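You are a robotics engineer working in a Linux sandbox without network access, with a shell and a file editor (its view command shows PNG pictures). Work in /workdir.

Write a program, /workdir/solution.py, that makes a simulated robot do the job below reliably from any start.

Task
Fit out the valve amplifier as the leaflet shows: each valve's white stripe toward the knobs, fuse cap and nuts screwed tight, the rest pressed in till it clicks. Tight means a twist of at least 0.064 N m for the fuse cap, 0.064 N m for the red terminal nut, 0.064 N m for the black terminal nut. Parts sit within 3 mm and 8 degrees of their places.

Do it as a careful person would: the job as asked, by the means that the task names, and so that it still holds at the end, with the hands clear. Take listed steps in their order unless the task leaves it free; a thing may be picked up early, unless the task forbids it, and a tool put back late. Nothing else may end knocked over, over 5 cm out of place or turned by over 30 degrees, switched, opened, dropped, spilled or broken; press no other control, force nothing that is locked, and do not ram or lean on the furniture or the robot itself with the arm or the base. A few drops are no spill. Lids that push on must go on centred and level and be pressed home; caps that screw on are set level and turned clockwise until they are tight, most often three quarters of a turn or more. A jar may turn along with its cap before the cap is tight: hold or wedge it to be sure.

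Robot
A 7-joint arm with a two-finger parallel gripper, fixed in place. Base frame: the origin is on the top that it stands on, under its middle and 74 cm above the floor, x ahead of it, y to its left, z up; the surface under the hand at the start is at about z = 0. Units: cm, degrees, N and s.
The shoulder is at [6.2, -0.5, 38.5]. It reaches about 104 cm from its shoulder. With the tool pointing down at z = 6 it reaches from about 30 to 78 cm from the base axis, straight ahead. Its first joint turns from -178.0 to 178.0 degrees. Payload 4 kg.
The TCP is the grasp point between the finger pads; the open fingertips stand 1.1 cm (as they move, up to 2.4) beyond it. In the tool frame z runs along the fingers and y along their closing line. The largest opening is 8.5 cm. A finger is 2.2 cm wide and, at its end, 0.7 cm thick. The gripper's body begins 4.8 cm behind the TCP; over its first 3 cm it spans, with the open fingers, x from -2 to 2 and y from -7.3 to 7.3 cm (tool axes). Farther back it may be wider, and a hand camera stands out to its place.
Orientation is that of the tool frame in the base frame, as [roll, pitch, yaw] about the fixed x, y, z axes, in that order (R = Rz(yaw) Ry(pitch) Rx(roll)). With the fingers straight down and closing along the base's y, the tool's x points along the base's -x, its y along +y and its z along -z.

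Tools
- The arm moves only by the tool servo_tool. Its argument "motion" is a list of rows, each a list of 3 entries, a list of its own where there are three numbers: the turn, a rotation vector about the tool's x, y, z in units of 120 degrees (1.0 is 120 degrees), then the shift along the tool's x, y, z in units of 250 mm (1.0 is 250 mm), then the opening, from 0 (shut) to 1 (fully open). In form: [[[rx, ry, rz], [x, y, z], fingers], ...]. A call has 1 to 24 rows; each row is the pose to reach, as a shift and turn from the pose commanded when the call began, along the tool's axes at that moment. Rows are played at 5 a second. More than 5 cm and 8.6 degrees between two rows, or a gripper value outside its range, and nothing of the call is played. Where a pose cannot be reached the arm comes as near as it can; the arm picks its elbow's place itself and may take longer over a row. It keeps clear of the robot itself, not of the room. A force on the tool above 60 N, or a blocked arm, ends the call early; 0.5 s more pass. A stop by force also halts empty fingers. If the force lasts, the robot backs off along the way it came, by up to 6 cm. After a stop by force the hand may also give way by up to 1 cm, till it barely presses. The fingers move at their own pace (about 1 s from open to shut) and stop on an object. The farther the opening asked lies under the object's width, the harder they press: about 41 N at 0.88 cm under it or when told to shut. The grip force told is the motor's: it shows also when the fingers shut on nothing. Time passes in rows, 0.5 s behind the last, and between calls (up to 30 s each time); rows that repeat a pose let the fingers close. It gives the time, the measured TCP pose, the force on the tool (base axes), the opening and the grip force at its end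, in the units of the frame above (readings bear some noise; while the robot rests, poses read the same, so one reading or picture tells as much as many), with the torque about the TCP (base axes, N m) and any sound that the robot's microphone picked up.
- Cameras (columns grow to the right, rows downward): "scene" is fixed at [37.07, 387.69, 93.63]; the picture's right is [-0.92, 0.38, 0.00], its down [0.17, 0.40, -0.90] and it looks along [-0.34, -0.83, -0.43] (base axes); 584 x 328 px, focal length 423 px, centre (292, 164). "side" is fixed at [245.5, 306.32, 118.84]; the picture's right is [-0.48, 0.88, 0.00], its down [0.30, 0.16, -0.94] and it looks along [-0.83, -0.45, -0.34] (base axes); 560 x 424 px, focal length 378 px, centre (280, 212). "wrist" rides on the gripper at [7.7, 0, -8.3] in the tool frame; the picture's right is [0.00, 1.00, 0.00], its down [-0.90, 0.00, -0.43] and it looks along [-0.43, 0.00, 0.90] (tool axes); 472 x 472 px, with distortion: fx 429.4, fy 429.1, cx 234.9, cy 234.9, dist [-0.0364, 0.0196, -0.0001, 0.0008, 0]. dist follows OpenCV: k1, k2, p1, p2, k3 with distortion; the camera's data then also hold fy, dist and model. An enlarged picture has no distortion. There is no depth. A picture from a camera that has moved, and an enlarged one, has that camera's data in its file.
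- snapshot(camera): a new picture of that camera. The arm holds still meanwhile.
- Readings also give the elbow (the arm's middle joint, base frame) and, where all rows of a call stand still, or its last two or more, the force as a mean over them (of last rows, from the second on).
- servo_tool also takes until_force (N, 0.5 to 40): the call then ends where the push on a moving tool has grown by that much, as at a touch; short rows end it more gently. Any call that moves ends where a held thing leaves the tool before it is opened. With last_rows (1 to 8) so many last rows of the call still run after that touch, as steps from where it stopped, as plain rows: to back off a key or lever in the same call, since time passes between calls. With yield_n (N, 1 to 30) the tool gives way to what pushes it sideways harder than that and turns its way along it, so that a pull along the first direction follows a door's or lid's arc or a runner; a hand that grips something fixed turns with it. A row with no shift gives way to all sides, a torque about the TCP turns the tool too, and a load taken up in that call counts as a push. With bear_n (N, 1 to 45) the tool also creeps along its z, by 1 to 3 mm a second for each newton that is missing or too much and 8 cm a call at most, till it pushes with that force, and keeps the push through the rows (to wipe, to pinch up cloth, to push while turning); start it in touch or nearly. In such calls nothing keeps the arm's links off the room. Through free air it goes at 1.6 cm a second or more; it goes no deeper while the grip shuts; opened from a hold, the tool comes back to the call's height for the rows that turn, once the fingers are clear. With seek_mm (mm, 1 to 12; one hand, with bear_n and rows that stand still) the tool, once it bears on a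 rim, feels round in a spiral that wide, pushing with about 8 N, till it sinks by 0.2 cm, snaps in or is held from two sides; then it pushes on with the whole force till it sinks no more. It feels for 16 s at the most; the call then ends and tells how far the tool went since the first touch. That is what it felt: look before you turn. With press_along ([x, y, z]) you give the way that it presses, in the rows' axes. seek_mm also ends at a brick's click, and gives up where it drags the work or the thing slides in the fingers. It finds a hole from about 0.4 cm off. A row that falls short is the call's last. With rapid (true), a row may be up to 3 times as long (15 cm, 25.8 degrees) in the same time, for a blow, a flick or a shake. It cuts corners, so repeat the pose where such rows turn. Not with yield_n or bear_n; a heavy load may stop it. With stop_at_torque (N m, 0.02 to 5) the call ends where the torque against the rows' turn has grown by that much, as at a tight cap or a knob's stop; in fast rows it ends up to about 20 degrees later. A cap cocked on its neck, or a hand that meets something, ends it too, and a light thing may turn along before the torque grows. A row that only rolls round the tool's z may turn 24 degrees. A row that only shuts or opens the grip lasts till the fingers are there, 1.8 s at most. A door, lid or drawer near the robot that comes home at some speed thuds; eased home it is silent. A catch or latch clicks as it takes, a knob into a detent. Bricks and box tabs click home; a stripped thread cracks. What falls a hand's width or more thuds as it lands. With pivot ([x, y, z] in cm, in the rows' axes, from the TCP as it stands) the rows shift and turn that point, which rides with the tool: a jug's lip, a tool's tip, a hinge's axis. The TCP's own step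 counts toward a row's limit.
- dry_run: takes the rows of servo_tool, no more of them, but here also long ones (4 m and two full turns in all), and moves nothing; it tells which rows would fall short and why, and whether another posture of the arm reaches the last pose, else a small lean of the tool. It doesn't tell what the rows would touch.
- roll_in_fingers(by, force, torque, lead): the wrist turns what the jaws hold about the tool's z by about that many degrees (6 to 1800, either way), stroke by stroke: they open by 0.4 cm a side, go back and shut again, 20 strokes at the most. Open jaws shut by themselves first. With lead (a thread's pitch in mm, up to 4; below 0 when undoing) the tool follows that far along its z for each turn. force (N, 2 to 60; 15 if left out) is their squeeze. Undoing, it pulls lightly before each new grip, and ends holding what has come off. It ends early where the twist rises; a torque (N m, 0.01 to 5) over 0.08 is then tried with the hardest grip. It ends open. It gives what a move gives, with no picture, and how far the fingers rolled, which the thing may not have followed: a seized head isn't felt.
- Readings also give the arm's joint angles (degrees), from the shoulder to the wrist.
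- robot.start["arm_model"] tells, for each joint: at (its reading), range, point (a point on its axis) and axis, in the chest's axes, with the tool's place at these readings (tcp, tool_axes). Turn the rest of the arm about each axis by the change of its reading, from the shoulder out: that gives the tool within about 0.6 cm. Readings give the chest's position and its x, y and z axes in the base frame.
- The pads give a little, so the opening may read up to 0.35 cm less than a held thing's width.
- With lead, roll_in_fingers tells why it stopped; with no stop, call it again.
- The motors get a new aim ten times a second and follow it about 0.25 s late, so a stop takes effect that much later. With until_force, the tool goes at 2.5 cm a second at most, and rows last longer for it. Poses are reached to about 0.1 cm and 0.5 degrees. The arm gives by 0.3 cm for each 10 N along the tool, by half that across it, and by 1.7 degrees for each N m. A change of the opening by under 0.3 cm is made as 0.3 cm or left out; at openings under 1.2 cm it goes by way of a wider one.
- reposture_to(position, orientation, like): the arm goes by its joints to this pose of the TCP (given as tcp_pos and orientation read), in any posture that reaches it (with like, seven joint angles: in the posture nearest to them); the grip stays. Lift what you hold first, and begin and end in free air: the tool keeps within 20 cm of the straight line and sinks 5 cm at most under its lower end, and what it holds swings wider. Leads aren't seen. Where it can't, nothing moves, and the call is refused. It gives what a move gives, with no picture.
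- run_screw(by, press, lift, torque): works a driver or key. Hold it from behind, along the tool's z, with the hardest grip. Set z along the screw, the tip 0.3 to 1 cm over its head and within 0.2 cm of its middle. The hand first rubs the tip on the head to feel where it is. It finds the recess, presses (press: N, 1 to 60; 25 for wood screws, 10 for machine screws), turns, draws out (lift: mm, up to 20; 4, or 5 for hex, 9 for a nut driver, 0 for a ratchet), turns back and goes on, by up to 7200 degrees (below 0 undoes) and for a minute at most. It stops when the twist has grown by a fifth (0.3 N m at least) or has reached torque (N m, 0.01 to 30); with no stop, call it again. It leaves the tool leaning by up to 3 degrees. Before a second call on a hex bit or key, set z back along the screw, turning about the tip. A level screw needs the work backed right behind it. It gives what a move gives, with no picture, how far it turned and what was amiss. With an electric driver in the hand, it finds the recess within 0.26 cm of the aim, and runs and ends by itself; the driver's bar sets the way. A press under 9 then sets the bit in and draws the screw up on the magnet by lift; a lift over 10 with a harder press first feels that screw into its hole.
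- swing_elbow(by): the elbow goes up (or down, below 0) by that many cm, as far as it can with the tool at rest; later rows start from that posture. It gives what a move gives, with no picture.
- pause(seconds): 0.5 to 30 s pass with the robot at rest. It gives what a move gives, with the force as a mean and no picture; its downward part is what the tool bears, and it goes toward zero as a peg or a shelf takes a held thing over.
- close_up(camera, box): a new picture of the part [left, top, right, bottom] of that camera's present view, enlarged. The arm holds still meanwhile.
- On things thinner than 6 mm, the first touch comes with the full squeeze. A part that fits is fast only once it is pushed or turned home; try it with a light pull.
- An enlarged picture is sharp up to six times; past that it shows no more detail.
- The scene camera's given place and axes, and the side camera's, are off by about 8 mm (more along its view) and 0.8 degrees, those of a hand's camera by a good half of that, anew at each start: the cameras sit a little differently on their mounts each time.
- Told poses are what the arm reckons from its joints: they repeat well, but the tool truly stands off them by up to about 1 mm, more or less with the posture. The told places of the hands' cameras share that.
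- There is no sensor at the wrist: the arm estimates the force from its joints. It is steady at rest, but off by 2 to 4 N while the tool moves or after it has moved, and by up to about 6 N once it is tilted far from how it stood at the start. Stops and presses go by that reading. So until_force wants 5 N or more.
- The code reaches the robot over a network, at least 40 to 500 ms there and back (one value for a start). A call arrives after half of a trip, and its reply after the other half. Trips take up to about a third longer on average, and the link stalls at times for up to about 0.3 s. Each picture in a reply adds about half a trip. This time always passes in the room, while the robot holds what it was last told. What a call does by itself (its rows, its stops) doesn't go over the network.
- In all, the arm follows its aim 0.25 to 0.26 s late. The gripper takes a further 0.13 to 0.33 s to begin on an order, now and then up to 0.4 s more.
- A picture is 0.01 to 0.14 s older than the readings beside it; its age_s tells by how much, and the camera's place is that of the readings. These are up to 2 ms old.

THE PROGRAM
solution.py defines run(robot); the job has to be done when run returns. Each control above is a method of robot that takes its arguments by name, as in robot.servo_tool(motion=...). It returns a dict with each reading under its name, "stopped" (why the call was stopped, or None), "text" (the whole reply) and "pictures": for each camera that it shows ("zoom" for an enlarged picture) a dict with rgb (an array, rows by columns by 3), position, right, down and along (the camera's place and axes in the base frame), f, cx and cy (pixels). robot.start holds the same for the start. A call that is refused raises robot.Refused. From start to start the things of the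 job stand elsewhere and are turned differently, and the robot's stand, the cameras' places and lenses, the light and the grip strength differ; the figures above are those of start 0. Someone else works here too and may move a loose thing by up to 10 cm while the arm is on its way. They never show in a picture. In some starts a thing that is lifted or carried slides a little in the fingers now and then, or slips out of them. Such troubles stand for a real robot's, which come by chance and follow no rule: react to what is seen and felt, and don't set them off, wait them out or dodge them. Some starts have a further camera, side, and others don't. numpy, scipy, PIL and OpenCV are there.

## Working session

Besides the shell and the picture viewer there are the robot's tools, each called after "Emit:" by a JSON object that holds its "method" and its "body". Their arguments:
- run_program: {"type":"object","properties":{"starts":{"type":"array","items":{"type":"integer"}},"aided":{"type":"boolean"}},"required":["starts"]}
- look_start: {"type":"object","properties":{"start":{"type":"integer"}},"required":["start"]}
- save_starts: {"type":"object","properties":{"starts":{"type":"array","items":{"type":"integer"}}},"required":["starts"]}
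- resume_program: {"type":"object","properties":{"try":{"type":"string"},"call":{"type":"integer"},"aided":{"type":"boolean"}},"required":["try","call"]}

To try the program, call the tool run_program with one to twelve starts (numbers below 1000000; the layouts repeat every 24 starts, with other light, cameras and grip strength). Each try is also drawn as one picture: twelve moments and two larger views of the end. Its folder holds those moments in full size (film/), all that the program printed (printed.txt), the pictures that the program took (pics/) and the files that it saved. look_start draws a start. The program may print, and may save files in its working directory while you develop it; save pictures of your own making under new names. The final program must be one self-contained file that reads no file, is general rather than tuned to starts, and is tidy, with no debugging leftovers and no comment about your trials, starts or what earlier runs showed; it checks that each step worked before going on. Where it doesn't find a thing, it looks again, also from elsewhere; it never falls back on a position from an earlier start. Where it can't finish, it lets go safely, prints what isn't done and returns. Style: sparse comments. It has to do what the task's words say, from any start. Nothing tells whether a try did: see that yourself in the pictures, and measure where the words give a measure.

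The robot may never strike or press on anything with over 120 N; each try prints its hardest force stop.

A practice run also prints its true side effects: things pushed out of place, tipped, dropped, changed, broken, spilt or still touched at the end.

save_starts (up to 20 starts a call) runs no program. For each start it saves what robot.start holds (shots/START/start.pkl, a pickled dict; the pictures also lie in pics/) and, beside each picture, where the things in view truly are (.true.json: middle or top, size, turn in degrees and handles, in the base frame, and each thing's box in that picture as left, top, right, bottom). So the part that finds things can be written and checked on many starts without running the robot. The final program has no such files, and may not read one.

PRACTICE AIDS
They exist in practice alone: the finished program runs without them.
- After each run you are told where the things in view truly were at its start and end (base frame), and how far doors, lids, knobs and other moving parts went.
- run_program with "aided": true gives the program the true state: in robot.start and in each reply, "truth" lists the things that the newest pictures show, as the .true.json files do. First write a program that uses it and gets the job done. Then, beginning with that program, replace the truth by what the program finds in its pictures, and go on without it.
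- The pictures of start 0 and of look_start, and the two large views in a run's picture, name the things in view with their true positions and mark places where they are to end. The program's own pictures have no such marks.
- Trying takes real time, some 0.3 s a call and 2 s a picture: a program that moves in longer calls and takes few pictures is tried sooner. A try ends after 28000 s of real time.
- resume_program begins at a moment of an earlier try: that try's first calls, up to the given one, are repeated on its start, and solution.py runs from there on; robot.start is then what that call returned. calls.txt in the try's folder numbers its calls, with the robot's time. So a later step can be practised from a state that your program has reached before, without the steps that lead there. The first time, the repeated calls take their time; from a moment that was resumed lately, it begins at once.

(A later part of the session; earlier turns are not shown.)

```bash
cd /workdir; cat src/70_handle.py src/80_job.py dev/dbg.py dev/off.py
```

```text
# ---------------------------------------------------------------- handling

SQUEEZE = 1.2


def lower(drive, T, force=10):
    """Comes down to T and tells how far short of it a touch stopped the hand."""
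    drive.line(T, step=1, until_force=force)
    return drive.tool[2, 3] - T[2, 3]


def centred(grasp, kind):
    """A part's pose in the tool's frame once the jaws have closed on it."""
    axis = unit(grasp[:3, 2] * [1, 0, 1])
    R = Rotation.align_vectors([axis], [grasp[:3, 2]])[0].as_matrix() @ grasp[:3, :3]
    if not kind.round:
        R = R @ rot(EZ, wrap(4 * heading(R[1])) / 4)
    middle = EZ * kind.holds[0]
    return frame(apply(grasp, middle) * [1, 0, 1], R) @ frame(-middle)


def take(drive, part, plan):
    """Grips the part and lifts it."""
    world, kind, stance = drive.world, part.kind, plan.taking
    drive.grip(stance.opening)
    drive.travel([stance.posture])
    fingers = apply(stance.tool, hand_balls(round(stance.opening, 1))[0])
    gap = min(apply(part.pose, kind.hull)[:, 2].max() + .8 - fingers[:, 2].min(), stance.rise)
    if lower(drive, raised(stance.tool, gap)) > .5:
        raise Trouble("something is in the way")
    before, view = part.pose, drive.picture(part.middle, kind.height + 5)
    rate(world, [view])
    if refit(world, part, [view], .2, .03, .01) < .25 or likeness(kind.skin, part.pose[None], [view])[0] < -.2:
        raise Trouble(f"the {kind.name} has moved")
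    tool = part.pose @ inv(before) @ stance.tool
    drive.settle(raised(tool, gap))
    if lower(drive, tool) > .4:
        raise Trouble("something is in the way")
    drive.settle(tool)
    drive.grip(max(plan.hold.width - SQUEEZE, 0))
    if not -.5 < drive.opening - plan.hold.width < .25:
        raise Trouble(f"the grip on the {kind.name} failed")
    part.grasp, drive.held = centred(inv(drive.tool) @ part.pose, kind), part
    world.parts.remove(part)
    drive.line(raised(drive.tool, stance.rise))


def carry(drive, plan, height):
    """Brings what is held to that height over its goal and sees how it sits in the fingers."""
    part, opening = drive.held, drive.opening
    drive.travel([plan.leaving.posture])
    if lower(drive, raised(plan.leaving.tool, min(height, plan.leaving.rise))) > .5:
        raise Trouble("something is in the way")
    if drive.opening < opening - .4:
        raise Trouble(f"the {part.kind.name} slipped out")
    part.pose = drive.tool @ part.grasp
    view = drive.picture(part.middle, part.kind.height + 4)
    pivot = drive.tool @ frame(EZ * (tip(opening) - 1))
    pose, share = fit_edges(part.solids, part.pose, [view], pivot, [.15, .01, .15, .01, 1.5, .01], .4, step=.12)
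    note_slip(drive, part, pose, share)


def let_go(drive, opening, rise):
    part, drive.held = drive.held, None
    part.pose = drive.tool @ part.grasp
    drive.world.parts.append(part)
    drive.grip(opening)
    drive.line(raised(drive.tool, rise))


def set_down(drive, plan, goal):
    carry(drive, plan, 3)
    tool = goal @ inv(drive.held.grasp)
    drive.settle(raised(tool, 1))
    if abs(lower(drive, raised(tool, -.8), 6) - .8) > .7:
        raise Trouble("it didn't come to rest on the bench")
    let_go(drive, plan.leaving.opening, plan.leaving.rise)


def down_by(drive, depth):
    return raised(drive.tool, -depth)


def press_in(drive, kind, home):
    """Feels the part into its seat and presses it home; home is the tool's pose then."""
    if lower(drive, raised(home, -.1 * (kind is not FUSE)), 7) > .55:
        drive.rows([drive.tool] * 3, bear_n=10, seek_mm=5, press_along=(-drive.tool[2, :3]).tolist())
    if kind is not FUSE and "snap" not in drive.heard:
        drive.line(down_by(drive, drive.tool[2, 3] - home[2, 3] + 1.7), step=.25, until_force=35)


def free_turn(drive, axis, opening, drop):
    """How far the hand can turn about the upright axis, clockwise and the other way."""
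    reach, turns = [], np.arange(4, 89, 4)
    for way in (-1, 1):
        tools = axis @ turn(EZ, way * turns) @ inv(axis) @ drive.tool
        clear = np.min([crowding(drive.world, raised(tools, -drop), w, [0, drop], None, None) < np.inf
                        for w in (drive.held.kind.width(1, 0), opening)], 0)
        q, done = drive.q[None], 0
        for degrees, tool, free in zip(turns, tools, clear):
            q, good = drive.arm.follow(q, raised(tool, -drop / 2))
            if not (free and good[0] and drive.world.room(*drive.arm.balls(q)[1:])[0] > 0):
                break
            done = degrees
        reach.append(done)
    return reach


def arc(drive, axis, degrees, drop=0.):
    count = int(abs(degrees) / 8.2) + 1
    share = np.r_[np.arange(1, count + 1), count] / count
    return raised(axis @ turn(EZ, degrees * share) @ inv(axis) @ drive.tool, -drop * share)


def screw_on(drive, kind, home, width):
    """Sets the part on its thread and turns it clockwise, stroke by stroke."""
    axis = frame((home @ drive.held.grasp)[:3, 3])
    forward, back = free_turn(drive, axis, width + .7, drive.tool[2, 3] - home[2, 3])
    stroke = forward + back
    if stroke < 16:
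        raise Trouble("no room to turn")
    drive.rows(arc(drive, axis, back))
    start = axis @ turn(EZ, back) @ inv(axis) @ home
    drive.settle(raised(start, kind.entry - kind.home + .4))
    lower(drive, start, 6)
    turned, height = 0, kind.entry - kind.home
    while turned < (kind.entry - kind.home) / PITCH * 360 + 360:
        if turned:
            drive.grip(width + .7)
            drive.rows(arc(drive, axis, stroke))
            drive.line(raised(start, height))
            drive.grip(width - SQUEEZE)
        drop = min(PITCH * stroke / 360, height)
        drive.rows(arc(drive, axis, -stroke, drop + .1))
        turned, height = turned + stroke, height - drop
        note_turn(drive, turned)


def fit(drive, plan, goal):
    """Puts what is held into its seat; goal is its pose there."""
    world, part, kind = drive.world, drive.held, drive.held.kind
    carry(drive, plan, kind.entry - kind.home + 2)
    home = sight_amplifier(drive) @ inv(world.amp.pose) @ goal @ inv(part.grasp)
    drive.settle(raised(home, kind.entry - kind.home + .5))
    drive.heard = ""
    if kind.thread:
        screw_on(drive, kind, home, plan.hold.width)
    else:
        press_in(drive, kind, home)
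    let_go(drive, min(plan.leaving.opening, plan.hold.width + (.7 if kind.thread else 1.2)), plan.leaving.rise)
# ---------------------------------------------------------------- the job

def get_to_know(drive):
    world = drive.world
    drive.line(raised(drive.tool, max(0, 40 - drive.tool[2, 3])))
    amp, view = find_amplifier(drive)
    world.furnish(amp)
    views = [view]
    calibrate(drive, views)
    world.furnish(world.amp.pose)
    views = views[:3] + survey(drive) + survey(drive, 45)
    world.wood = wood_shade(views, world)
    for view in views:
        view.shut_out([STAND, world.amp])
        view.weigh(world.wood)
    find_fixtures(world, views)
    rate(world, views)
    find_holder(world, views)
    rescan(world, views, np.zeros(3), 200)
    world.explored = True


def fetch(drive, kind, near):
    """A loose part of that kind, measured closely."""
    world = drive.world
    for _ in range(5):
        loose = [p for p in world.parts if p.kind in (kind, LOOKALIKES.get(kind)) and not p.seat
                 and (p.kind is kind or not p.checked)]
        if loose:
            guess = max(loose, key=lambda p: p.score + 2 * (p.kind is kind) + (near is not None and norm(p.middle - near) < 12))
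            near = guess.middle
            if part := examine(drive, Part(kind, guess.pose)):
                return part
        elif near is not None:
            drive.aim(near, 38, *from_above())
            rescan(world, [drive.picture()], near, 16)
            near = None
        else:
            rescan(world, survey(drive) + survey(drive, 45), np.zeros(3), 200)
    raise Trouble(f"no {kind.name} is in sight")


def advance(drive, kind, place, near):
    """Takes a part to its seat, or nearer to it. Gives the part."""
    world = drive.world
    part = fetch(drive, kind, near)
    seat = Part(kind, world.amp.pose @ frame((*place, kind.home)))
    way = None
    if part.keyed or not kind.keyed:
        way = plan(drive, part, [seat], True, 20 if part.tilt < 45 else 7)
    way = way or detour(drive, part)
    if not way:
        raise Trouble(f"no way to grip the {kind.name}")
    goal = way.leaving.tool @ centred(inv(way.taking.tool) @ part.pose, kind)
    take(drive, part, way)
    if way.goal is seat:
        fit(drive, way, goal)
        part.seat, part.pose = place, seat.pose
    else:
        set_down(drive, way, goal)
    return part


def recover(drive):
    if drive.held:
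        let_go(drive, OPEN, 8)
    else:
        drive.grip(min(drive.opening + 1.5, OPEN))
        drive.line(raised(drive.tool, max(0, 18 - drive.tool[2, 3])))


def run(robot):
    drive = Driver(robot, World())
    get_to_know(drive)
    do_steps(drive, STEPS)


def do_steps(drive, steps):
    for kind, place in steps:
        near = None
        for _ in range(6):
            try:
                part = advance(drive, kind, place, near)
                if part.seat:
                    break
                near = part.middle
            except Trouble as trouble:
                note_trouble(drive, trouble)
                recover(drive)
        else:
            print(f"Not done: the {kind.name}.")
import pickle as _pk, time as _tm, traceback as _tb
np.set_printoptions(precision=2,suppress=True,linewidth=200)
_S=dict(shots=[],t0=_tm.time(),log=None,drive=None,calls=0,truth=[],depth=0)
def L(*a):
    if _S['log'] is None: _S['log']=open('log.txt','w')
    print('[%d c%d p%d]'%(_tm.time()-_S['t0'],_S['calls'],len(_S['shots'])),*[round(float(x),2) if isinstance(x,(float,np.floating)) else x for x in a],file=_S['log'],flush=True)
class _R:
    def __init__(s,r): s.r=r; s.Refused=r.Refused; s.start=r.start
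    def __getattr__(s,n):
        f=getattr(s.r,n)
        def g(**k):
            try: r=f(**k)
            except s.Refused as e: L('REFUSED',n,str(e)[:200]); raise
            _S['calls']+=1; d=_S['drive']
            if n=='close_up':
                p=dict(r['pictures']['zoom']); p['rgb']=cv2.imencode('.jpg',p['rgb'],[1,97])[1]
                _S['shots'].append(dict(pic=p,tool=d.tool,opening=d.opening,q=d.q,truth=r.get('truth'),held=d.held and (d.held.kind.name,d.held.grasp),parts=[(q.kind.name,q.pose,q.seat) for q in d.world.parts],call=_S['calls']))
                _S['truth']=r.get('truth') or []
            else:
                ex=[l[:110] for l in r['text'].split('\n') if l.split(':')[0] not in('time_s','tcp_pos','orientation','contact_force','ft_torque','opening','grip_force','joint angles','elbow','chest position','chest axes') and not l.startswith(('joints allow','mean'))]
                if ex or (set(k)-{'motion','position','orientation','like'} and r['stopped']): L('    ',n,{a:b for a,b in k.items() if a in('until_force','bear_n')},r['tcp_pos'],'F',r['contact_force'],'w',r['opening'],*ex)
            return r
        return g
def _tr(part):
    T=[t for t in _S['truth'] if t['name']==part.kind.name]
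    if T:
        t=min(T,key=lambda t:norm(part.middle-t['centre'])); return 'err',part.middle-t['centre'],'tilt',round(part.tilt,1),t['tilt'],'yaw',round(heading(part.pose[:3,0]),1),t['yaw']
    return (part.middle,round(part.tilt,1))
def _wrap(name,after):
    f=globals()[name]
    def g(*a,**k):
        r=f(*a,**k); after(r,*a,**k); return r
    globals()[name]=g
def _pl(p,*a,**k):
    if p: L(' plan %.1f'%p.cost,'goal',p.goal.pose[:3,3],round(p.goal.tilt),'hold',p.hold.tool[:3,3],'lean %d/%d'%(angle(p.taking.tool[:3,2],-EZ),angle(p.leaving.tool[:3,2],-EZ)),'open',p.taking.opening-p.hold.width,p.leaving.opening-p.hold.width)
_wrap('plan',_pl)
_wrap('examine',lambda r,d,g:L('EXAMINE',g.kind.name,g.middle,*(('score',r.score,*_tr(r),r.keyed) if r else ['NONE'])))
_wrap('refit',lambda r,w,p,v,s,l,t:L('   refit',p.kind.name,s,'share',r,*_tr(p)))
_wrap('stripe_angle',lambda r,p,v:L('   stripe',r and np.array(r)))
_wrap('take',lambda r,d,p,pl:L(' took w',d.opening,pl.hold.width))
_wrap('sight_amplifier',lambda r,d:L('  amp shift',apply(r@inv(d.world.amp.pose),d.held.middle*[1,1,0])-d.held.middle*[1,1,0]))
_wrap('press_in',lambda r,d,k,h:L('  pressed',d.tool[:3,3]-h[:3,3],'F',d.force,d.heard))
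_wrap('free_turn',lambda r,*a:L('  free turn',np.array(r)))
_wrap('get_to_know',lambda r,d:L('KNOWN',d.mount,[(p.kind.name,p.middle.round().tolist(),round(p.tilt),round(float(p.score),2)) for p in d.world.parts]))
def note_slip(d,p,pose,share):
    D=inv(d.tool)@pose; L('  inhand share',share,'d',apply(D,EZ*p.kind.holds[0])-apply(p.grasp,EZ*p.kind.holds[0]),'ang',rotvec(D[:3,:3]@p.grasp[:3,:3].T)[1],*_tr(p))
def note_turn(d,t): L('   turned',t,d.tool[2,3],d.force,d.torque[2],d.opening)
def note_trouble(d,t): L('TROUBLE',str(t)[:200])
_run=run; _D=Driver.__init__
def _init(s,*a): _D(s,*a); _S['drive']=s
Driver.__init__=_init
def run(robot):
    try: _run(_R(robot))
    except Exception: L(_tb.format_exc()); print(_tb.format_exc()[-300:])
    finally:
        d=_S['drive']; L('END'); _pk.dump(dict(shots=_S['shots'],mount=d.mount,amp=d.world.amp and d.world.amp.pose,wood=d.world.wood,leaflet=d.world.leaflet and d.world.leaflet.pose,holder=d.world.holder and d.world.holder.pose,start={k:v for k,v in robot.start.items() if k!='pictures'}),open('data.pkl','wb'))
import glob,pickle,sys,time,os
for f in sorted(glob.glob('/workdir/src/*.py')): exec(compile(open(f).read(),f,'exec'))
np.set_printoptions(precision=2,suppress=True,linewidth=170)
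RUN={int(d.split('start')[1]):d for d in glob.glob('/workdir/runs/018_*')+glob.glob('/workdir/runs/019_*')+glob.glob('/workdir/runs/020_*')}
def load(n,cal=True):
    d=pickle.load(open(RUN[n]+'/data.pkl','rb')); m=np.zeros(6)
    if cal: d['amp'],m=pickle.load(open('/workdir/dev/cal.pkl','rb'))[n]
    d['mount']=m; d['views']=[View(p,T,w,m) for p,T,w,q in d['shots']]
    T=[]
    for t in d['truth']:
        if not any(u['name']==t['name'] and norm(np.subtract(u['centre'],t['centre']))<1 for u in T): T.append(t)
    d['truth']=T
    return d
def sheet(ims,n,f='/workdir/pics/t.png'):
    ims=[np.ascontiguousarray(np.clip(i,0,255).astype('u1')) for i in ims]
    while len(ims)%n: ims.append(0*ims[0])
    cv2.imwrite(f,np.vstack([np.hstack(ims[i:i+n]) for i in range(0,len(ims),n)])[...,::-1])
K={k.name:k for k in KINDS}
class Run:
    def __init__(s,r):
        s.dir=glob.glob('/workdir/runs/%s*'%r)[0]; s.d=pickle.load(open(s.dir+'/data.pkl','rb')); s.shots=s.d['shots']
    def view(s,k):
        x=s.shots[k]; p=dict(x['pic']); p['rgb']=cv2.imdecode(p['rgb'],1); return View(p,x['tool'],x['opening'],s.d['mount'])
    def world(s,k):
        d=s.d; w=World(); w.furnish(d['amp']); w.fence(43,38); w.wood=d['wood']; w.leaflet.pose=d['leaflet']; w.explored=True
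        w.holder=None if d['holder'] is None else Body(HOLDER,d['holder'])
        for a,T,seat in s.shots[k]['parts']:
            w.parts.append(Part(K[a],T)); w.parts[-1].seat=seat
        return w
    def drive(s,k):
        class R: start=dict(s.d['start'],pictures=pickle.load(open('/workdir/shots/0/start.pkl','rb'))['pictures'])
        d=Driver(R,s.world(k)); d.q,d.tool,d.opening=s.shots[k]['q'],s.shots[k]['tool'],s.shots[k]['opening']; return d
    def show(s,ks,n=4,size=380,over=True,gain=1):
        ims=[]
        for k in ks:
            v=s.view(k); im=np.ascontiguousarray(cv2.resize(v.rgb*gain,(size,size))); x=s.shots[k]
            if over:
                for a,T in [(a,T) for a,T,_ in x['parts']]+([(x['held'][0],x['tool']@x['held'][1])] if x['held'] else []):
                    for p in outline(v,K[a].solids,T,[],.5)[1]: cv2.circle(im,tuple(np.int32(p*size/v.rgb.shape[0])),1,(255,255,0),-1)
            cv2.putText(im,str(k),(4,16),0,.55,(0,255,0),2); ims.append(im)
        sheet(ims,n)
```

View /workdir/start0/pics/000_wrist.png

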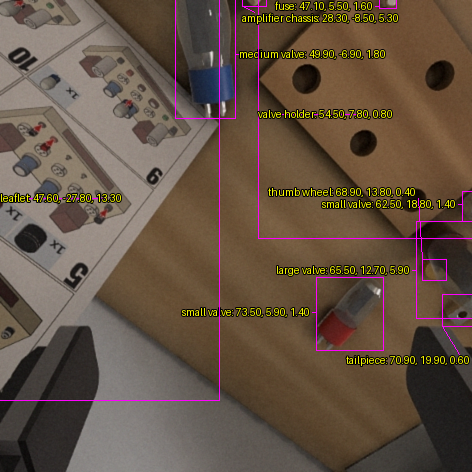

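```bash
cd /workdir; ls runs runs/021_start9 runs/021_start9/film; sed -n 1,110p runs/021_start9/log.txt | cut -c1-210
```

```text
runs:
002_start1
003_start1
004_start0
005_start0
006_start1
007_start1
008_start0
009_start1
009_start10
009_start2
009_start3
009_start4
009_start5
009_start6
009_start7
009_start8
009_start9
010_start4
011_start4
012_start4
013_start4
014_start4
015_start4
016_start2
017_start2
018_start0
018_start4
019_start1
019_start10
019_start2
019_start3
019_start5
019_start6
019_start7
019_start8
019_start9
020_start11
020_start12
020_start13
020_start14
020_start15
020_start16
020_start17
020_start18
020_start19
021_start9

runs/021_start9:
calls.txt
data.pkl
film
film.png
log.txt
printed.txt
solution.py

runs/021_start9/film:
00_0s.png
01_256s.png
02_629s.png
03_1479s.png
04_2766s.png
05_4189s.png
06_5169s.png
07_7047s.png
08_9598s.png
09_12420s.png
10_13767s.png
11_15655s.png
[92 c56 p26] KNOWN [ 0.25 -0.02 -0.92  0.16  0.12  0.18] [('fuse', [51.0, 2.0, 2.0], 0, 1.0), ('transformer cover', [22.0, -39.0, 3.0], 0, 0.85), ('valve shield', [39.0, 13.0, 2.0], 90, 0.89), ('valve shield', 
[106 c60 p28]    refit transformer cover 0.5 share 0.4 err [ 0.01  0.12 -0.24] tilt 0.0 0 yaw 67.5 -25.0
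[106 c60 p28]    refit transformer cover 0.15 share 0.4 err [ 0.07  0.15 -0.01] tilt 0.0 0 yaw 69.6 -25.0
[106 c60 p28]    refit transformer cover 0.5 share 0.8 err [ 0.06  0.03 -0.09] tilt 0.0 0 yaw 155.3 -25.0
[106 c60 p28]    refit transformer cover 0.15 share 0.73 err [ 0.08  0.02 -0.06] tilt 0.0 0 yaw 155.3 -25.0
[106 c60 p28] EXAMINE transformer cover [ 21.89 -38.7    2.9 ] score 0.74 err [ 0.08  0.02 -0.06] tilt 0.0 0 yaw 155.3 -25.0 False
[108 c60 p28]  plan 4.3 goal [45.07 -7.55  5.57] 0 hold [-0.   -0.    4.87] lean 0/0 open 2.2 2.2
[113 c64 p29]    refit transformer cover 0.2 share 0.91 err [ 0.05  0.02 -0.09] tilt 0.0 0 yaw 155.4 -25.0
[119 c73 p29]  took w 5.62 5.6
[122 c76 p30]   inhand share 0.97 d [ 0.06 -0.01 -0.02] ang 0.92 err [-0.02  0.1  -0.09] tilt 0.3 1 yaw -135.1 45.0
[123 c77 p31]   amp shift [-0.01 -0.04 -0.08]
[128 c81 p31]      servo_tool {'until_force': 7} [45.01, -7.51, 10.51] F [-1.6, -0.9, 1.3] w 5.62 stopped in row 7: the force on the tool changed by as much as was asked; the commanded pose now lies on the ro
[130 c82 p31]      servo_tool {'until_force': 35} [45.0, -7.54, 10.2] F [-8.5, 0.6, 34.8] w 5.62 heard: snap
[130 c82 p31]   pressed [-0.05  0.03 -0.18] F [-8.5  0.6 34.8] snap
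[139 c89 p33]    refit transformer cover 0.5 share 0.79 err [ 0.06  0.01 -0.1 ] tilt 0.0 0 yaw 46.3 -134.0
[139 c89 p33]    refit transformer cover 0.15 share 0.73 err [ 0.07 -0.   -0.06] tilt 0.0 0 yaw 46.2 -134.0
[139 c89 p33]    refit transformer cover 0.5 share 0.37 err [ 0.01 -0.21 -0.11] tilt 0.0 0 yaw 135.3 -134.0
[140 c89 p33]    refit transformer cover 0.15 share 0.3 err [ 0.02 -0.2  -0.01] tilt 0.0 0 yaw 135.2 -134.0
[140 c89 p33] EXAMINE transformer cover [ 10.75 -44.78   2.9 ] score 0.78 err [ 0.07 -0.   -0.06] tilt 0.0 0 yaw 46.2 -134.0 False
[140 c89 p33]  plan 5.8 goal [ 27.36 -25.19   5.57] 0 hold [-0.33  0.    4.72] lean 19/20 open 2.2 2.2
[145 c93 p34]    refit transformer cover 0.2 share 0.85 err [ 0.04 -0.04 -0.1 ] tilt 0.0 0 yaw 46.2 -134.0
[151 c102 p34]  took w 6.01 6.0
[155 c105 p35]   inhand share 0.8 d [-0.05  0.04 -0.04] ang 0.31 err [ 0.05  0.04 -0.19] tilt 0.2 0 yaw 44.9 -135.0
[156 c106 p36]   amp shift [ 0.06 -0.05  0.  ]
[160 c110 p36]      servo_tool {'until_force': 7} [27.66, -25.02, 10.34] F [-0.4, -1.1, 1.0] w 6.01 stopped in row 7: the force on the tool changed by as much as was asked; the commanded pose now lies on the ro
[162 c111 p36]      servo_tool {'until_force': 35} [27.62, -24.99, 9.94] F [-3.2, 1.1, 34.8] w 6.01 heard: snap
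[162 c111 p36]   pressed [-0.05  0.   -0.36] F [-3.2  1.1 34.8] snap
[172 c119 p38]    refit capacitor 0.5 share 0.8 err [ 0.01 -0.03 -0.19] tilt 88.4 90 yaw 32.0 -148.0
[173 c119 p38]    refit capacitor 0.15 share 0.73 err [-0.02 -0.04 -0.1 ] tilt 90.0 90 yaw -148.2 -148.0
[173 c119 p38] EXAMINE capacitor [ 24.2  -53.19   1.76] score 0.65 err [-0.02 -0.04 -0.1 ] tilt 90.0 90 yaw -148.2 -148.0 False
[178 c119 p38]  plan 23.8 goal [39.01 40.34 -0.  ] 0 hold [2.58 0.   5.45] lean 31/80 open 2.2 2.2
[179 c119 p38]  plan 3.8 goal [41.7  38.79  1.76] 90 hold [1.87 0.   4.  ] lean 14/0 open 2.2 2.2
[187 c123 p39]    refit capacitor 0.2 share 0.85 err [-0.02 -0.09 -0.1 ] tilt 90.0 90 yaw -148.2 -148.0
[192 c132 p39]  took w 3.35 3.5
[201 c137 p40]   inhand share 0.96 d [-0.08  0.05  0.12] ang 1.23 err [ 0.01  0.01 -0.09] tilt 89.9 90 yaw -120.0 61.0
[203 c139 p40]      servo_tool {'until_force': 6} [38.29, 40.74, 3.48] F [-0.5, -0.2, -0.5] w 3.35 stopped in row 3: the force on the tool changed by as much as was asked; the commanded pose now lies on the ro
[211 c146 p42]    refit capacitor 0.5 share 0.79 err [ 0.11 -0.01 -0.03] tilt 91.5 90 yaw -30.9 60.0
[211 c146 p42]    refit capacitor 0.15 share 0.66 err [ 0.1  -0.01 -0.  ] tilt 90.0 90 yaw -30.6 60.0
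[211 c146 p42] EXAMINE capacitor [39.04 40.3   1.67] score 0.73 err [ 0.1  -0.01 -0.  ] tilt 90.0 90 yaw -30.6 60.0 False
[211 c146 p42]  plan 5.6 goal [ 39.05 -13.55   5.57] 0 hold [-0.71  0.    5.23] lean 60/30 open 2.2 2.2
[220 c153 p43]    refit capacitor 0.2 share 0.8 err [ 0.05 -0.    0.01] tilt 90.0 90 yaw -31.3 60.0
[224 c159 p43]  took w 3.35 3.5
[226 c160 p43] REFUSED reposture_to it found no way there; nothing moved
[226 c160 p43] TROUBLE no free way there
[227 c161 p43]      servo_tool {} [37.26, 41.27, 34.0] F [-1.4, 0.8, -0.5] w 8.53 heard: thud
[232 c166 p45] EXAMINE capacitor [39.09 40.2  33.32] NONE
[239 c170 p47]    refit capacitor 0.5 share 0.82 err [ 0.08  0.01 -0.1 ] tilt 88.6 90 yaw 149.5 60.0
[239 c170 p47]    refit capacitor 0.15 share 0.79 err [ 0.1  -0.02 -0.05] tilt 90.0 90 yaw 149.7 60.0
[239 c170 p47] EXAMINE capacitor [38.97 40.46  1.76] score 0.66 err [ 0.1  -0.02 -0.05] tilt 90.0 90 yaw 149.7 60.0 False
[240 c170 p47]  plan 5.3 goal [ 39.05 -13.55   5.57] 0 hold [-0.71  0.    5.23] lean 59/30 open 2.2 2.2
[245 c174 p48]    refit capacitor 0.2 share 0.8 err [ 0.1  -0.04 -0.04] tilt 90.0 90 yaw 149.7 60.0
[250 c181 p48]  took w 3.38 3.5
[251 c182 p48] REFUSED reposture_to it found no way there; nothing moved
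[251 c182 p48] TROUBLE no free way there
[252 c183 p48]      servo_tool {} [37.06, 41.3, 21.0] F [-1.3, 1.0, -0.4] w 8.5 heard: thud
[258 c188 p50] EXAMINE capacitor [38.89 40.23 20.36] NONE
[265 c192 p52]    refit capacitor 0.5 share 0.64 err [ 0.07 -0.01 -0.22] tilt 89.7 90 yaw -32.8 59.0
[265 c192 p52]    refit capacitor 0.15 share 0.65 err [ 0.08  0.   -0.07] tilt 90.0 90 yaw 148.5 59.0
[265 c192 p52] EXAMINE capacitor [38.59 40.46  1.76] score 0.6 err [ 0.08  0.   -0.07] tilt 90.0 90 yaw 148.5 59.0 False
[265 c192 p52]  plan 5.7 goal [ 39.05 -13.55   5.57] 0 hold [-0.71  0.    5.23] lean 60/30 open 2.2 2.2
[274 c199 p53]    refit capacitor 0.2 share 0.65 err [ 0.12 -0.02 -0.13] tilt 90.0 90 yaw 148.3 59.0
[279 c206 p53]  took w 3.49 3.5
[283 c208 p53] REFUSED reposture_to it found no way there; nothing moved
[283 c208 p53] TROUBLE no free way there
[284 c209 p53]      servo_tool {} [64.24, 45.6, 40.72] F [0.8, -2.1, 0.8] w 8.53 heard: thud
[289 c214 p55] EXAMINE capacitor [64.81 47.68 40.08] NONE
[299 c220 p57]    refit capacitor 0.5 share 0.9 err [-0.05  0.04 -0.17] tilt 1.8 0 yaw -0.0 -131.0
[299 c220 p57]    refit capacitor 0.15 share 0.59 err [ 0.08  0.04 -0.11] tilt 0.0 0 yaw -0.0 -131.0
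[299 c220 p57] EXAMINE capacitor [ 17.63 -31.4    3.1 ] score 0.36 err [ 0.08  0.04 -0.11] tilt 0.0 0 yaw -0.0 -131.0 False
[300 c220 p57]  plan 0.3 goal [ 39.05 -13.55   5.57] 0 hold [-0.    0.    4.82] lean 0/0 open 2.2 2.2
[304 c224 p58]    refit capacitor 0.2 share 0.04 err [ 1.37 -7.12 -0.11] tilt 0.0 0 yaw -0.0 -124.0
[304 c224 p58] TROUBLE the capacitor has moved
[313 c231 p60] EXAMINE capacitor [ 17.87 -31.42   2.99] NONE
[323 c238 p63]    refit capacitor 0.5 share 0.95 err [-0.01  0.04 -0.15] tilt 0.7 0 yaw -0.0 -124.0
[323 c238 p63]    refit capacitor 0.15 share 0.76 err [ 0.05  0.05 -0.1 ] tilt 0.0 0 yaw -0.0 -124.0
[323 c238 p63] EXAMINE capacitor [ 16.51 -24.23   3.1 ] score 0.37 err [ 0.05  0.05 -0.1 ] tilt 0.0 0 yaw -0.0 -124.0 False
[324 c238 p63]  plan 1.0 goal [ 39.05 -13.55   5.57] 0 hold [-0.    0.    4.82] lean 0/0 open 2.2 2.2
[328 c242 p64]    refit capacitor 0.2 share 0.92 err [-0.04 -0.04 -0.11] tilt 0.0 0 yaw -0.0 -124.0
[333 c250 p64]  took w 3.46 3.5
[338 c253 p65]   inhand share 0.93 d [-0.04 -0.01  0.06] ang -1.11 err [ 0.04 -0.03 -0.1 ] tilt 0.1 0 yaw 90.2 -34.0
[339 c254 p66]   amp shift [ 0.05 -0.04  0.01]
[341 c256 p66]      servo_tool {'until_force': 7} [39.09, -13.62, 10.41] F [-1.1, 0.1, 0.3] w 3.46 stopped in row 3: the force on the tool changed by as much as was asked; the commanded pose now lies on the ro
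[343 c257 p66]      servo_tool {'until_force': 35} [39.03, -13.59, 10.3] F [-1.0, -0.4, -2.4] w 3.46 heard: snap stopped in row 8: the force on the tool changed by as much as was asked; the commanded pose now l
[343 c257 p66]   pressed [-0.06 -0.01 -0.12] F [-1.  -0.4 -2.4] snap
[603 c445 p156] TROUBLE no capacitor is in sight
[851 c632 p246] TROUBLE no capacitor is in sight
[1109 c819 p336] TROUBLE no capacitor is in sight
[1367 c1006 p426] TROUBLE no capacitor is in sight
[1624 c1193 p516] TROUBLE no capacitor is in sight
[1880 c1380 p606] TROUBLE no capacitor is in sight
[1890 c1387 p608]    refit fuse 0.5 share 0.94 err [ 0.07  0.05 -0.13] tilt 0.0 0 yaw -134.9 -135.0
[1890 c1387 p608]    refit fuse 0.15 share 0.82 err [ 0.08  0.06 -0.02] tilt 0.0 0 yaw -134.9 -135.0
[1890 c1387 p608] EXAMINE fuse [50.67  2.06  1.59] score 1 err [ 0.08  0.06 -0.02] tilt 0.0 0 yaw -134.9 -135.0 False
[1891 c1387 p608]  plan 1.7 goal [36.96  2.72  5.77] 0 hold [-0.    0.    4.81] lean 0/0 open 2.2 2.2
[1897 c1391 p609]    refit fuse 0.2 share 0.99 err [ 0.12 -0.08 -0.02] tilt 0.0 0 yaw -134.9 -135.0
[1902 c1398 p609]  took w 0.61 0.6
[1907 c1401 p610]   inhand share 0.7 d [-0.07 -0.01  0.03] ang -0.54 err [ 0.12 -0.04 -0.11] tilt 0.0 0 yaw -134.9 -138.0
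[1908 c1402 p611]   amp shift [ 0.01 -0.04  0.03]
[1910 c1404 p611]   pressed [ 0.04  0.02 -0.02] F [-1.5 -0.1 -0.2] 
[1919 c1412 p613]    refit black terminal nut 0.5 share 0.37 [ -1.06 -26.48   1.57] 0.0
[1919 c1412 p613]    refit fuse cap 0.5 share 0.99 err [-0.03  0.01 -0.1 ] tilt 0.0 0 yaw 0.0 -157.0
[1919 c1412 p613]    refit fuse cap 0.15 share 0.99 err [-0.02  0.01 -0.08] tilt 0.0 0 yaw 0.0 -157.0
[1919 c1412 p613] EXAMINE fuse cap [ -1.28 -26.34   1.15] score 0.7 err [-0.02  0.01 -0.08] tilt 0.0 0 yaw 0.0 -157.0 False
[1920 c1412 p613]  plan 1.5 goal [36.96  2.72  7.12] 0 hold [0.31 0.   3.05] lean 10/10 open 2.2 2.2
[1926 c1416 p614]    refit fuse cap 0.2 share 0.96 err [-0.01 -0.01 -0.09] tilt 0.0 0 yaw 0.0 -157.0
[1930 c1423 p614]  took w 2.16 2.2
[1935 c1426 p615]   inhand share 0.93 d [-0.06 -0.    0.04] ang -0.31 err [ 0.03  0.06 -0.07] tilt 0.1 0 yaw 135.0 -22.0
[1936 c1427 p616]   amp shift [-0.02 -0.01  0.04]
[1937 c1428 p616]   free turn [56 88]
[1942 c1433 p616]      servo_tool {'until_force': 6} [36.61, 2.75, 10.48] F [-0.7, 0.4, -0.8] w 2.16 stopped in row 3: the force on the tool changed by as much as was asked; the commanded pose now lies on the r
```

```bash
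cd /workdir; sed -n 111,330p runs/021_start9/log.txt | grep -v refit | cut -c1-200 | awk 'NR<60 || NR>75'| head -150
```

```text
[1946 c1434 p616]    turned 144 10.43 [ 1.3 -6.2  2.5] -0.01 2.16
[1955 c1439 p616]    turned 288 10.7 [ 0.3 -3.   2.3] -0.05 2.2
[1963 c1444 p616]    turned 432 10.69 [-1.4 -3.1  5.8] 0.08 2.2
[1974 c1449 p616]    turned 576 10.59 [-2.6 -2.4  5.6] 0.1 2.16
[1985 c1454 p616]    turned 720 10.51 [ 0.  -5.9  2.9] 0.08 2.12
[1995 c1459 p616]    turned 864 10.42 [-1.4 -4.5  2.1] 0.07 2.16
[2004 c1464 p616]    turned 1008 10.38 [-1.7 -5.5  2.4] -0.01 2.2
[2014 c1469 p616]    turned 1152 10.29 [ 3.  -2.4  1.7] 0.41 2.12
[2023 c1474 p616]    turned 1296 10.23 [ 1.3 -2.3  2.9] 0.37 2.12
[2033 c1479 p616]    turned 1440 10.19 [ 0.2 -1.4  2.2] 0.46 2.12
[2042 c1484 p616]    turned 1584 10.12 [ 1.1 -2.8  3.8] 0.35 2.12
[2052 c1489 p616]    turned 1728 10.12 [3.9 0.7 1.5] 0.41 2.12
[2062 c1494 p616]    turned 1872 10.11 [ 1.8 -4.6  2.5] 0.49 2.12
[2072 c1499 p616]    turned 2016 10.16 [ 0.8 -1.9  2.6] 0.43 2.12
[2081 c1506 p618] EXAMINE red terminal nut [  7.79 -15.86   0.85] score 0.71 err [ 0.04  0.03 -0.05] tilt 0.0 0 yaw -0.0 -163.0 False
[2083 c1506 p618]  plan 4.4 goal [ 20.66 -13.51   6.07] 0 hold [-0.71  0.    3.11] lean 18/18 open 1.2 2.2
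[2094 c1515 p619]  took w 1.84 1.89
[2099 c1518 p620]   inhand share 0.91 d [ 0.  0. -0.] ang -0.33 err [-0.    0.   -0.04] tilt 0.3 0 yaw 44.8 -118.0
[2100 c1519 p621]   amp shift [-0.   -0.07  0.04]
[2103 c1522 p621]   free turn [68 72]
[2110 c1527 p621]      servo_tool {'until_force': 6} [21.31, -13.26, 9.79] F [1.2, 0.0, 0.6] w 1.84 stopped in row 2: the force on the tool changed by as much as was asked; the commanded pose now lies
[2116 c1528 p621]    turned 140 9.75 [-3.2  0.7  3.4] -0.09 1.84
[2124 c1533 p621]    turned 280 10.22 [-5.1 -2.5  3.4] -0.14 1.87
[2134 c1538 p621]    turned 420 10.15 [-1.3  1.1  2.9] -0.04 1.87
[2144 c1543 p621]    turned 560 10.08 [-0.7  1.2  4.3] -0.06 1.84
[2153 c1548 p621]    turned 700 10.01 [-2.8  1.7  3. ] 0.03 1.87
[2163 c1553 p621]    turned 840 9.98 [-2.1 -0.7  3.1] 0.0 1.87
[2173 c1558 p621]    turned 980 9.91 [-1.7  2.6  3. ] -0.03 1.84
[2184 c1563 p621]    turned 1120 9.92 [0.8 2.9 4.3] 0.07 1.87
[2194 c1568 p621]    turned 1260 9.81 [-1.1 -0.5  2.3] -0.01 1.87
[2210 c1573 p621]    turned 1400 9.79 [-5.8  1.6  3.5] -0.07 1.84
[2226 c1578 p621]    turned 1540 9.68 [-2.2 -0.2  4.1] -0.05 1.87
[2243 c1583 p621]    turned 1680 9.63 [-5.6  1.5  3.8] 0.03 1.84
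[2263 c1588 p621]    turned 1820 9.54 [-1.7 -0.4  7.3] 0.01 1.87
[2281 c1593 p621]    turned 1960 9.55 [-3.3  1.4  4.3] 0.13 1.87
[2299 c1598 p621]    turned 2100 9.5 [-1.7 -2.6  4.1] -0.04 1.84
[2312 c1603 p621]    turned 2240 9.31 [2.5 0.7 0. ] 0.14 1.87
[2321 c1608 p621]    turned 2380 9.2 [-0.4 -0.9  0.2] 0.08 1.87
[2330 c1613 p621]    turned 2520 9.21 [-0.9  1.2  0.8] 0.06 1.87
[2339 c1618 p621]    turned 2660 9.15 [-0.7  0.1  0. ] 0.04 1.87
[2348 c1623 p621]    turned 2800 9.12 [ 0.3 -0.1  0.4] 0.23 1.87
[2357 c1628 p621]    turned 2940 9.13 [-1.9  0.4  0.1] 0.11 1.87
[2366 c1633 p621]    turned 3080 9.1 [0.3 0.  0.6] 0.1 1.87
[2375 c1641 p623] EXAMINE black terminal nut [ 14.79 -51.1    0.85] score 0.43 err [-0.01  0.05 -0.08] tilt 0.0 0 yaw -0.0 -44.0 False
[2376 c1641 p623]  plan 3.6 goal [ 17.26 -16.9    6.07] 0 hold [-0.71  0.    3.11] lean 18/18 open 2.2 2.2
[2387 c1655 p624]  took w 1.87 1.89
[2387 c1655 p624] TROUBLE no free way there
[2389 c1656 p624]      servo_tool {} [15.1, -50.48, 16.62] F [0.9, -1.3, 0.4] w 8.53 heard: thud
[2392 c1659 p625] EXAMINE black terminal nut [ 14.59 -50.98  14.36] NONE
[2402 c1666 p628] EXAMINE black terminal nut [ 13.13 -51.82   0.85] NONE
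[2409 c1672 p631] EXAMINE black terminal nut [ 13.25 -51.95   0.85] NONE
[2409 c1672 p631] TROUBLE no black terminal nut is in sight
[2651 c1859 p721] TROUBLE no black terminal nut is in sight
[2895 c2046 p811] TROUBLE no black terminal nut is in sight
[3159 c2233 p901] TROUBLE no black terminal nut is in sight
[3401 c2420 p991] TROUBLE no black terminal nut is in sight
[3412 c2426 p993] EXAMINE lamp lens [46.77 18.95  0.75] score 0.88 err [-0.04 -0.05 -0.08] tilt 0.0 0 yaw 0.0 -167.0 False
[3413 c2426 p993]  plan 4.0 goal [33.56 -0.67  6.02] 0 hold [0.4 0.  2.9] lean 9/10 open 2.2 2.2
[3425 c2438 p994]  took w 1.76 1.8
[3506 c2498 p1005]   inhand share 0.97 d [-0.02  0.03  0.04] ang -0.51 err [-0.01 -0.05  0.01] tilt 0.2 0 yaw 0.0 -58.0
[3507 c2499 p1006]   amp shift [-0.04 -0.02 -0.02]
[3510 c2503 p1006]      servo_tool {'until_force': 7} [25.14, -9.44, 9.88] F [-1.6, -1.0, 2.0] w 2.41 stopped in row 2: the force on the tool changed by as much as was asked; the commanded pose now li
[3518 c2504 p1006]      servo_tool {'bear_n': 10} [25.11, -9.54, 8.93] F [-1.5, 0.0, 4.0] w 2.41 the tool went since the first touch: [-0.04, -0.04, 0.03] stopped in row 3: it sank and bears again, or
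[3518 c2504 p1006] TROUBLE stopped in row 3: it sank and bears again, or is held from two sides; the commanded pose is now the measured one
[3526 c2510 p1008] EXAMINE small knob [24.85 -9.36  6.8 ] NONE
[3661 c2623 p1063] TROUBLE no small knob is in sight
[3908 c2810 p1153] TROUBLE no small knob is in sight
[4144 c2997 p1243] TROUBLE no small knob is in sight
[4381 c3184 p1333] TROUBLE no small knob is in sight
[4629 c3371 p1423] TROUBLE no small knob is in sight
[4640 c3377 p1425] EXAMINE small valve [47.67  7.99  1.45] score 0.78 err [-0.04  0.05 -0.04] tilt 90.9 91 yaw -143.4 124.0 False
[4641 c3377 p1425]  plan 5.6 goal [46.07 33.25 -0.  ] 0 hold [1.67 0.   6.77] lean 30/59 open 1.2 2.2
[4658 c3394 p1426]  took w 2.84 2.84
[4664 c3396 p1426] REFUSED reposture_to it found no way there; nothing moved
[4664 c3396 p1426] TROUBLE no free way there
[4666 c3397 p1426]      servo_tool {} [80.51, 31.11, 57.42] F [-0.2, 2.2, 1.4] w 8.53 heard: thud
[4671 c3402 p1428] EXAMINE small valve [82.64 31.69 55.32] NONE
[4679 c3406 p1430] EXAMINE small valve [61.6  18.19  1.45] score 0.69 err [ 0.04  0.07 -0.03] tilt 91.6 90 yaw -28.1 62.0 False
[4679 c3406 p1430]  plan 5.7 goal [50.3  26.17 -0.  ] 0 hold [1.46 0.   6.06] lean 11/80 open 2.2 2.2
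[4693 c3419 p1431]  took w 2.74 2.84
[4713 c3424 p1432]   inhand share 0.72 d [-0.25 -0.02  0.07] ang -0.18 err [ 0.05 -0.1   0.08] tilt 0.3 2 yaw -53.9 -157.0
[4717 c3428 p1432]      servo_tool {'until_force': 6} [49.36, 27.42, 6.06] F [-0.2, 1.4, 1.1] w 2.74 stopped in row 2: the force on the tool changed by as much as was asked; the commanded pose now lie
[4725 c3435 p1434]    stripe [-157.19   24.42]
[4725 c3435 p1434] EXAMINE small valve [50.25 26.18  4.27] score 0.38 err [ 0.05  0.01 -0.01] tilt 0.0 0 yaw -157.2 -158.0 True
[4725 c3435 p1434]  plan 0.5 goal [40.91 -2.38  5.92] 0 hold [-0.    0.    6.68] lean 0/0 open 2.2 2.2
[4736 c3448 p1435]  took w 2.66 2.84
[4741 c3451 p1436]   inhand share 0.76 d [-0.1  -0.02  0.14] ang 0.65 err [-0.04 -0.05 -0.05] tilt 0.1 1 yaw -135.5 -136.0
[4742 c3452 p1437]   amp shift [ 0.01 -0.04 -0.01]
[4747 c3456 p1437]      servo_tool {'until_force': 7} [40.81, -2.43, 12.69] F [-0.7, 0.8, 1.7] w 2.66 stopped in row 3: the force on the tool changed by as much as was asked; the commanded pose now li
[4750 c3457 p1437]      servo_tool {'until_force': 35} [40.85, -2.41, 12.56] F [-2.0, 0.5, 2.5] w 2.66 heard: snap stopped in row 8: the force on the tool changed by as much as was asked; the commande
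[4750 c3457 p1437]   pressed [-0.06  0.   -0.05] F [-2.   0.5  2.5] snap
[4987 c3645 p1527] TROUBLE no small valve is in sight
[5271 c3832 p1617] TROUBLE no small valve is in sight
[5556 c4019 p1707] TROUBLE no small valve is in sight
[5815 c4206 p1797] TROUBLE no small valve is in sight
[6065 c4393 p1887] TROUBLE no small valve is in sight
[6331 c4580 p1977] TROUBLE no small valve is in sight
[6344 c4589 p1979] EXAMINE valve shield [72.25 -4.25  2.05] score 0.81 err [-0.04  0.   -0.11] tilt 90.0 90 yaw -30.9 149.0 False
[6344 c4589 p1979]  plan 5.1 goal [47.48 31.83 -0.  ] 0 hold [0.74 0.   7.2 ] lean 0/89 open 2.2 2.2
[6358 c4600 p1980]  took w 4.03 4.1
[6375 c4606 p1981]   inhand share 0.97 d [-0.15  0.01 -0.06] ang 0.4 err [0.08 0.01 0.02] tilt 0.3 0 yaw 149.8 150.0
[6380 c4610 p1981]      servo_tool {'until_force': 6} [46.86, 32.12, 7.27] F [0.5, 3.0, 2.4] w 4.03 stopped in row 2: the force on the tool changed by as much as was asked; the commanded pose now lies
[6389 c4617 p1983] EXAMINE valve shield [47.5  31.74  4.97] NONE
[6399 c4621 p1985] EXAMINE valve shield [39.4  13.12  2.05] score 0.8 err [-0.02  0.02 -0.1 ] tilt 90.0 90 yaw 116.1 -64.0 False
[6399 c4621 p1985]  plan 6.8 goal [40.91 -2.38  5.57] 0 hold [-0.95  0.    8.15] lean 44/45 open 2.2 2.2
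[6417 c4634 p1986]  took w 4.07 4.1
[6417 c4634 p1986] REFUSED reposture_to it found no way there; nothing moved
[6417 c4634 p1986] TROUBLE no free way there
[6419 c4635 p1986]      servo_tool {} [37.86, 15.68, 19.9] F [-1.9, 2.4, 1.5] w 8.53 heard: thud
[6429 c4640 p1988] EXAMINE valve shield [39.31 12.8  18.98] NONE
[6439 c4644 p1990] EXAMINE valve shield [43.05  8.72  2.05] score 0.73 err [ 0.06  0.01 -0.01] tilt 90.0 90 yaw 25.6 116.0 False
[6440 c4644 p1990]  plan 6.1 goal [47.46 17.69 -0.  ] 0 hold [1.34 0.   7.2 ] lean 15/89 open 2.2 2.2
[6460 c4657 p1991]  took w 4.0 4.1
[6472 c4662 p1992]   inhand share 0.92 d [-0.07  0.   -0.09] ang 1.66 err [ 0.04 -0.07 -0.02] tilt 0.3 0 yaw 105.3 -79.0
[6476 c4666 p1992]      servo_tool {'until_force': 6} [46.86, 18.84, 7.19] F [-0.1, 2.0, 2.5] w 4.0 stopped in row 3: the force on the tool changed by as much as was asked; the commanded pose now lies
[6485 c4673 p1994] EXAMINE valve shield [47.5  17.7   4.89] NONE
[6641 c4786 p2049] TROUBLE no valve shield is in sight
[6856 c4938 p2122] TROUBLE no valve shield is in sight
[6870 c4946 p2125] EXAMINE valve shield [47.54 31.52  4.9 ] NONE
[6964 c5022 p2162] TROUBLE no valve shield is in sight
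[7226 c5209 p2252] TROUBLE no valve shield is in sight
[7490 c5396 p2342] TROUBLE no valve shield is in sight
[7736 c5583 p2432] TROUBLE no valve shield is in sight
[8003 c5770 p2522] TROUBLE no valve shield is in sight
[8273 c5957 p2612] TROUBLE no valve shield is in sight
[8528 c6144 p2702] TROUBLE no valve shield is in sight
[8540 c6151 p2704] EXAMINE medium valve [70.27  8.99  1.84] score 0.81 err [-0.05 -0.01  0.01] tilt 87.4 87 yaw -79.2 14.0 False
[8541 c6151 p2704]  plan 5.5 goal [46.04 19.11 -0.  ] 0 hold [1.27 0.   3.13] lean 27/59 open 2.2 2.2
[8569 c6169 p2705]  took w 3.1 3.1
[8589 c6175 p2705]      servo_tool {'until_force': 10} [45.35, 20.16, 13.01] F [0.5, 3.9, 3.9] w 3.1 stopped in row 5: the force on the tool changed by as much as was asked; the commanded pose now lie
[8589 c6175 p2705] TROUBLE something is in the way
[8599 c6181 p2707] EXAMINE medium valve [45.98 19.28 14.93] NONE
[8607 c6185 p2709] EXAMINE medium valve [41.81 21.05  1.84] score 0.8 err [ 0.04  0.07 -0.02] tilt 86.9 87 yaw 127.7 38.0 False
[8608 c6185 p2709]  plan 2.9 goal [40.43 41.75 -0.  ] 0 hold [1.2  0.   7.15] lean 26/59 open 2.2 2.2
[8628 c6198 p2710]  took w 3.67 3.74
[8645 c6201 p2711]   inhand share 0.83 d [-0.03  0.02  0.01] ang -0.72 err [-0.06 -0.    0.25] tilt 0.1 1 yaw 0.0 -90.0
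[8649 c6205 p2711]      servo_tool {'until_force': 6} [39.22, 41.82, 7.39] F [-0.3, 4.6, 2.8] w 3.67 stopped in row 2: the force on the tool changed by as much as was asked; the commanded pose now lie
[8659 c6212 p2713]    stripe [-87.62  48.69]
[8663 c6214 p2714]    stripe [-2.52  0.89]
[8663 c6214 p2714] EXAMINE medium valve [40.47 41.82  5.23] score 0.56 err [-0.02  0.05  0.02] tilt 0.0 0 yaw -90.1 -90.0 True
[8663 c6214 p2714]  plan 0.9 goal [ 31.56 -11.69   5.92] 0 hold [-0.    0.    7.24] lean 0/0 open 2.2 2.2
[8678 c6226 p2715]  took w 3.6 3.74
[8686 c6231 p2716]   inhand share 0.68 d [ 0.12  0.02 -0.18] ang -0.26 err [-0.01  0.07  0.01] tilt 0.1 0 yaw -135.1 -135.0
[8687 c6232 p2717]   amp shift [ 0.01 -0.   -0.02]
[8692 c6235 p2717]      servo_tool {'until_force': 7} [31.56, -11.68, 13.33] F [1.2, 2.7, 2.8] w 3.6 stopped in row 3: the force on the tool changed by as much as was asked; the commanded pose now lie
[8695 c6236 p2717]      servo_tool {'until_force': 35} [31.5, -11.7, 13.18] F [0.4, 2.6, 3.2] w 3.6 heard: snap stopped in row 7: the force on the tool changed by as much as was asked; the commanded p
[8695 c6236 p2717]   pressed [-0.06 -0.01  0.02] F [0.4 2.6 3.2] snap
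[8707 c6243 p2719] EXAMINE large valve [30.03 29.38  2.13] score 0.65 err [ 0.05 -0.01  0.06] tilt 85.1 85 yaw -15.6 60.0 False
[8707 c6243 p2719]  plan 2.3 goal [33.35 34.69 -0.  ] 0 hold [0.49 0.   8.04] lean 40/44 open 2.2 2.2
[8722 c6256 p2720]  took w 4.36 4.44
```

```bash
cd /workdir; grep -n -i "refus" runs/021_start9/calls.txt | head -3; sed -n 158,166p runs/021_start9/calls.txt | cut -c1-300; grep -c REFUSED runs/021_start9/log.txt; grep REFUSED runs/021_start9/log.txt | cut -c1-100; ls runs/021_start9/ -la
```

```text
158 390.2 s servo_tool
159 392.0 s servo_tool
160 393.9 s reposture_to
161 396.3 s servo_tool
162 397.8 s servo_tool
163 400.5 s reposture_to
164 400.8 s close_up
165 405.0 s reposture_to
166 405.2 s close_up
6
[226 c160 p43] REFUSED reposture_to it found no way there; nothing moved
[251 c182 p48] REFUSED reposture_to it found no way there; nothing moved
[283 c208 p53] REFUSED reposture_to it found no way there; nothing moved
[4664 c3396 p1426] REFUSED reposture_to it found no way there; nothing moved
[6417 c4634 p1986] REFUSED reposture_to it found no way there; nothing moved
[8865 c6346 p2745] REFUSED reposture_to it found no way there; nothing moved
total 13016
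drwxr-xr-x  3 agent agent     4096 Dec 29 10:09 .
drwxr-xr-x 48 agent agent     4096 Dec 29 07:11 ..
-rw-r--r--  1 agent agent   191422 Jan  1  1970 calls.txt
-rw-r--r--  1 agent agent 11874002 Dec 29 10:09 data.pkl
drwxr-xr-x  2 agent agent     4096 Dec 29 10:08 film
-rw-r--r--  1 agent agent  1114547 Jan  1  1970 film.png
-rw-r--r--  1 agent agent    34444 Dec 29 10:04 log.txt
-rw-r--r--  1 agent agent      559 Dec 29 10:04 printed.txt
-rw-r--r--  1 agent agent    83955 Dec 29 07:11 solution.py
```

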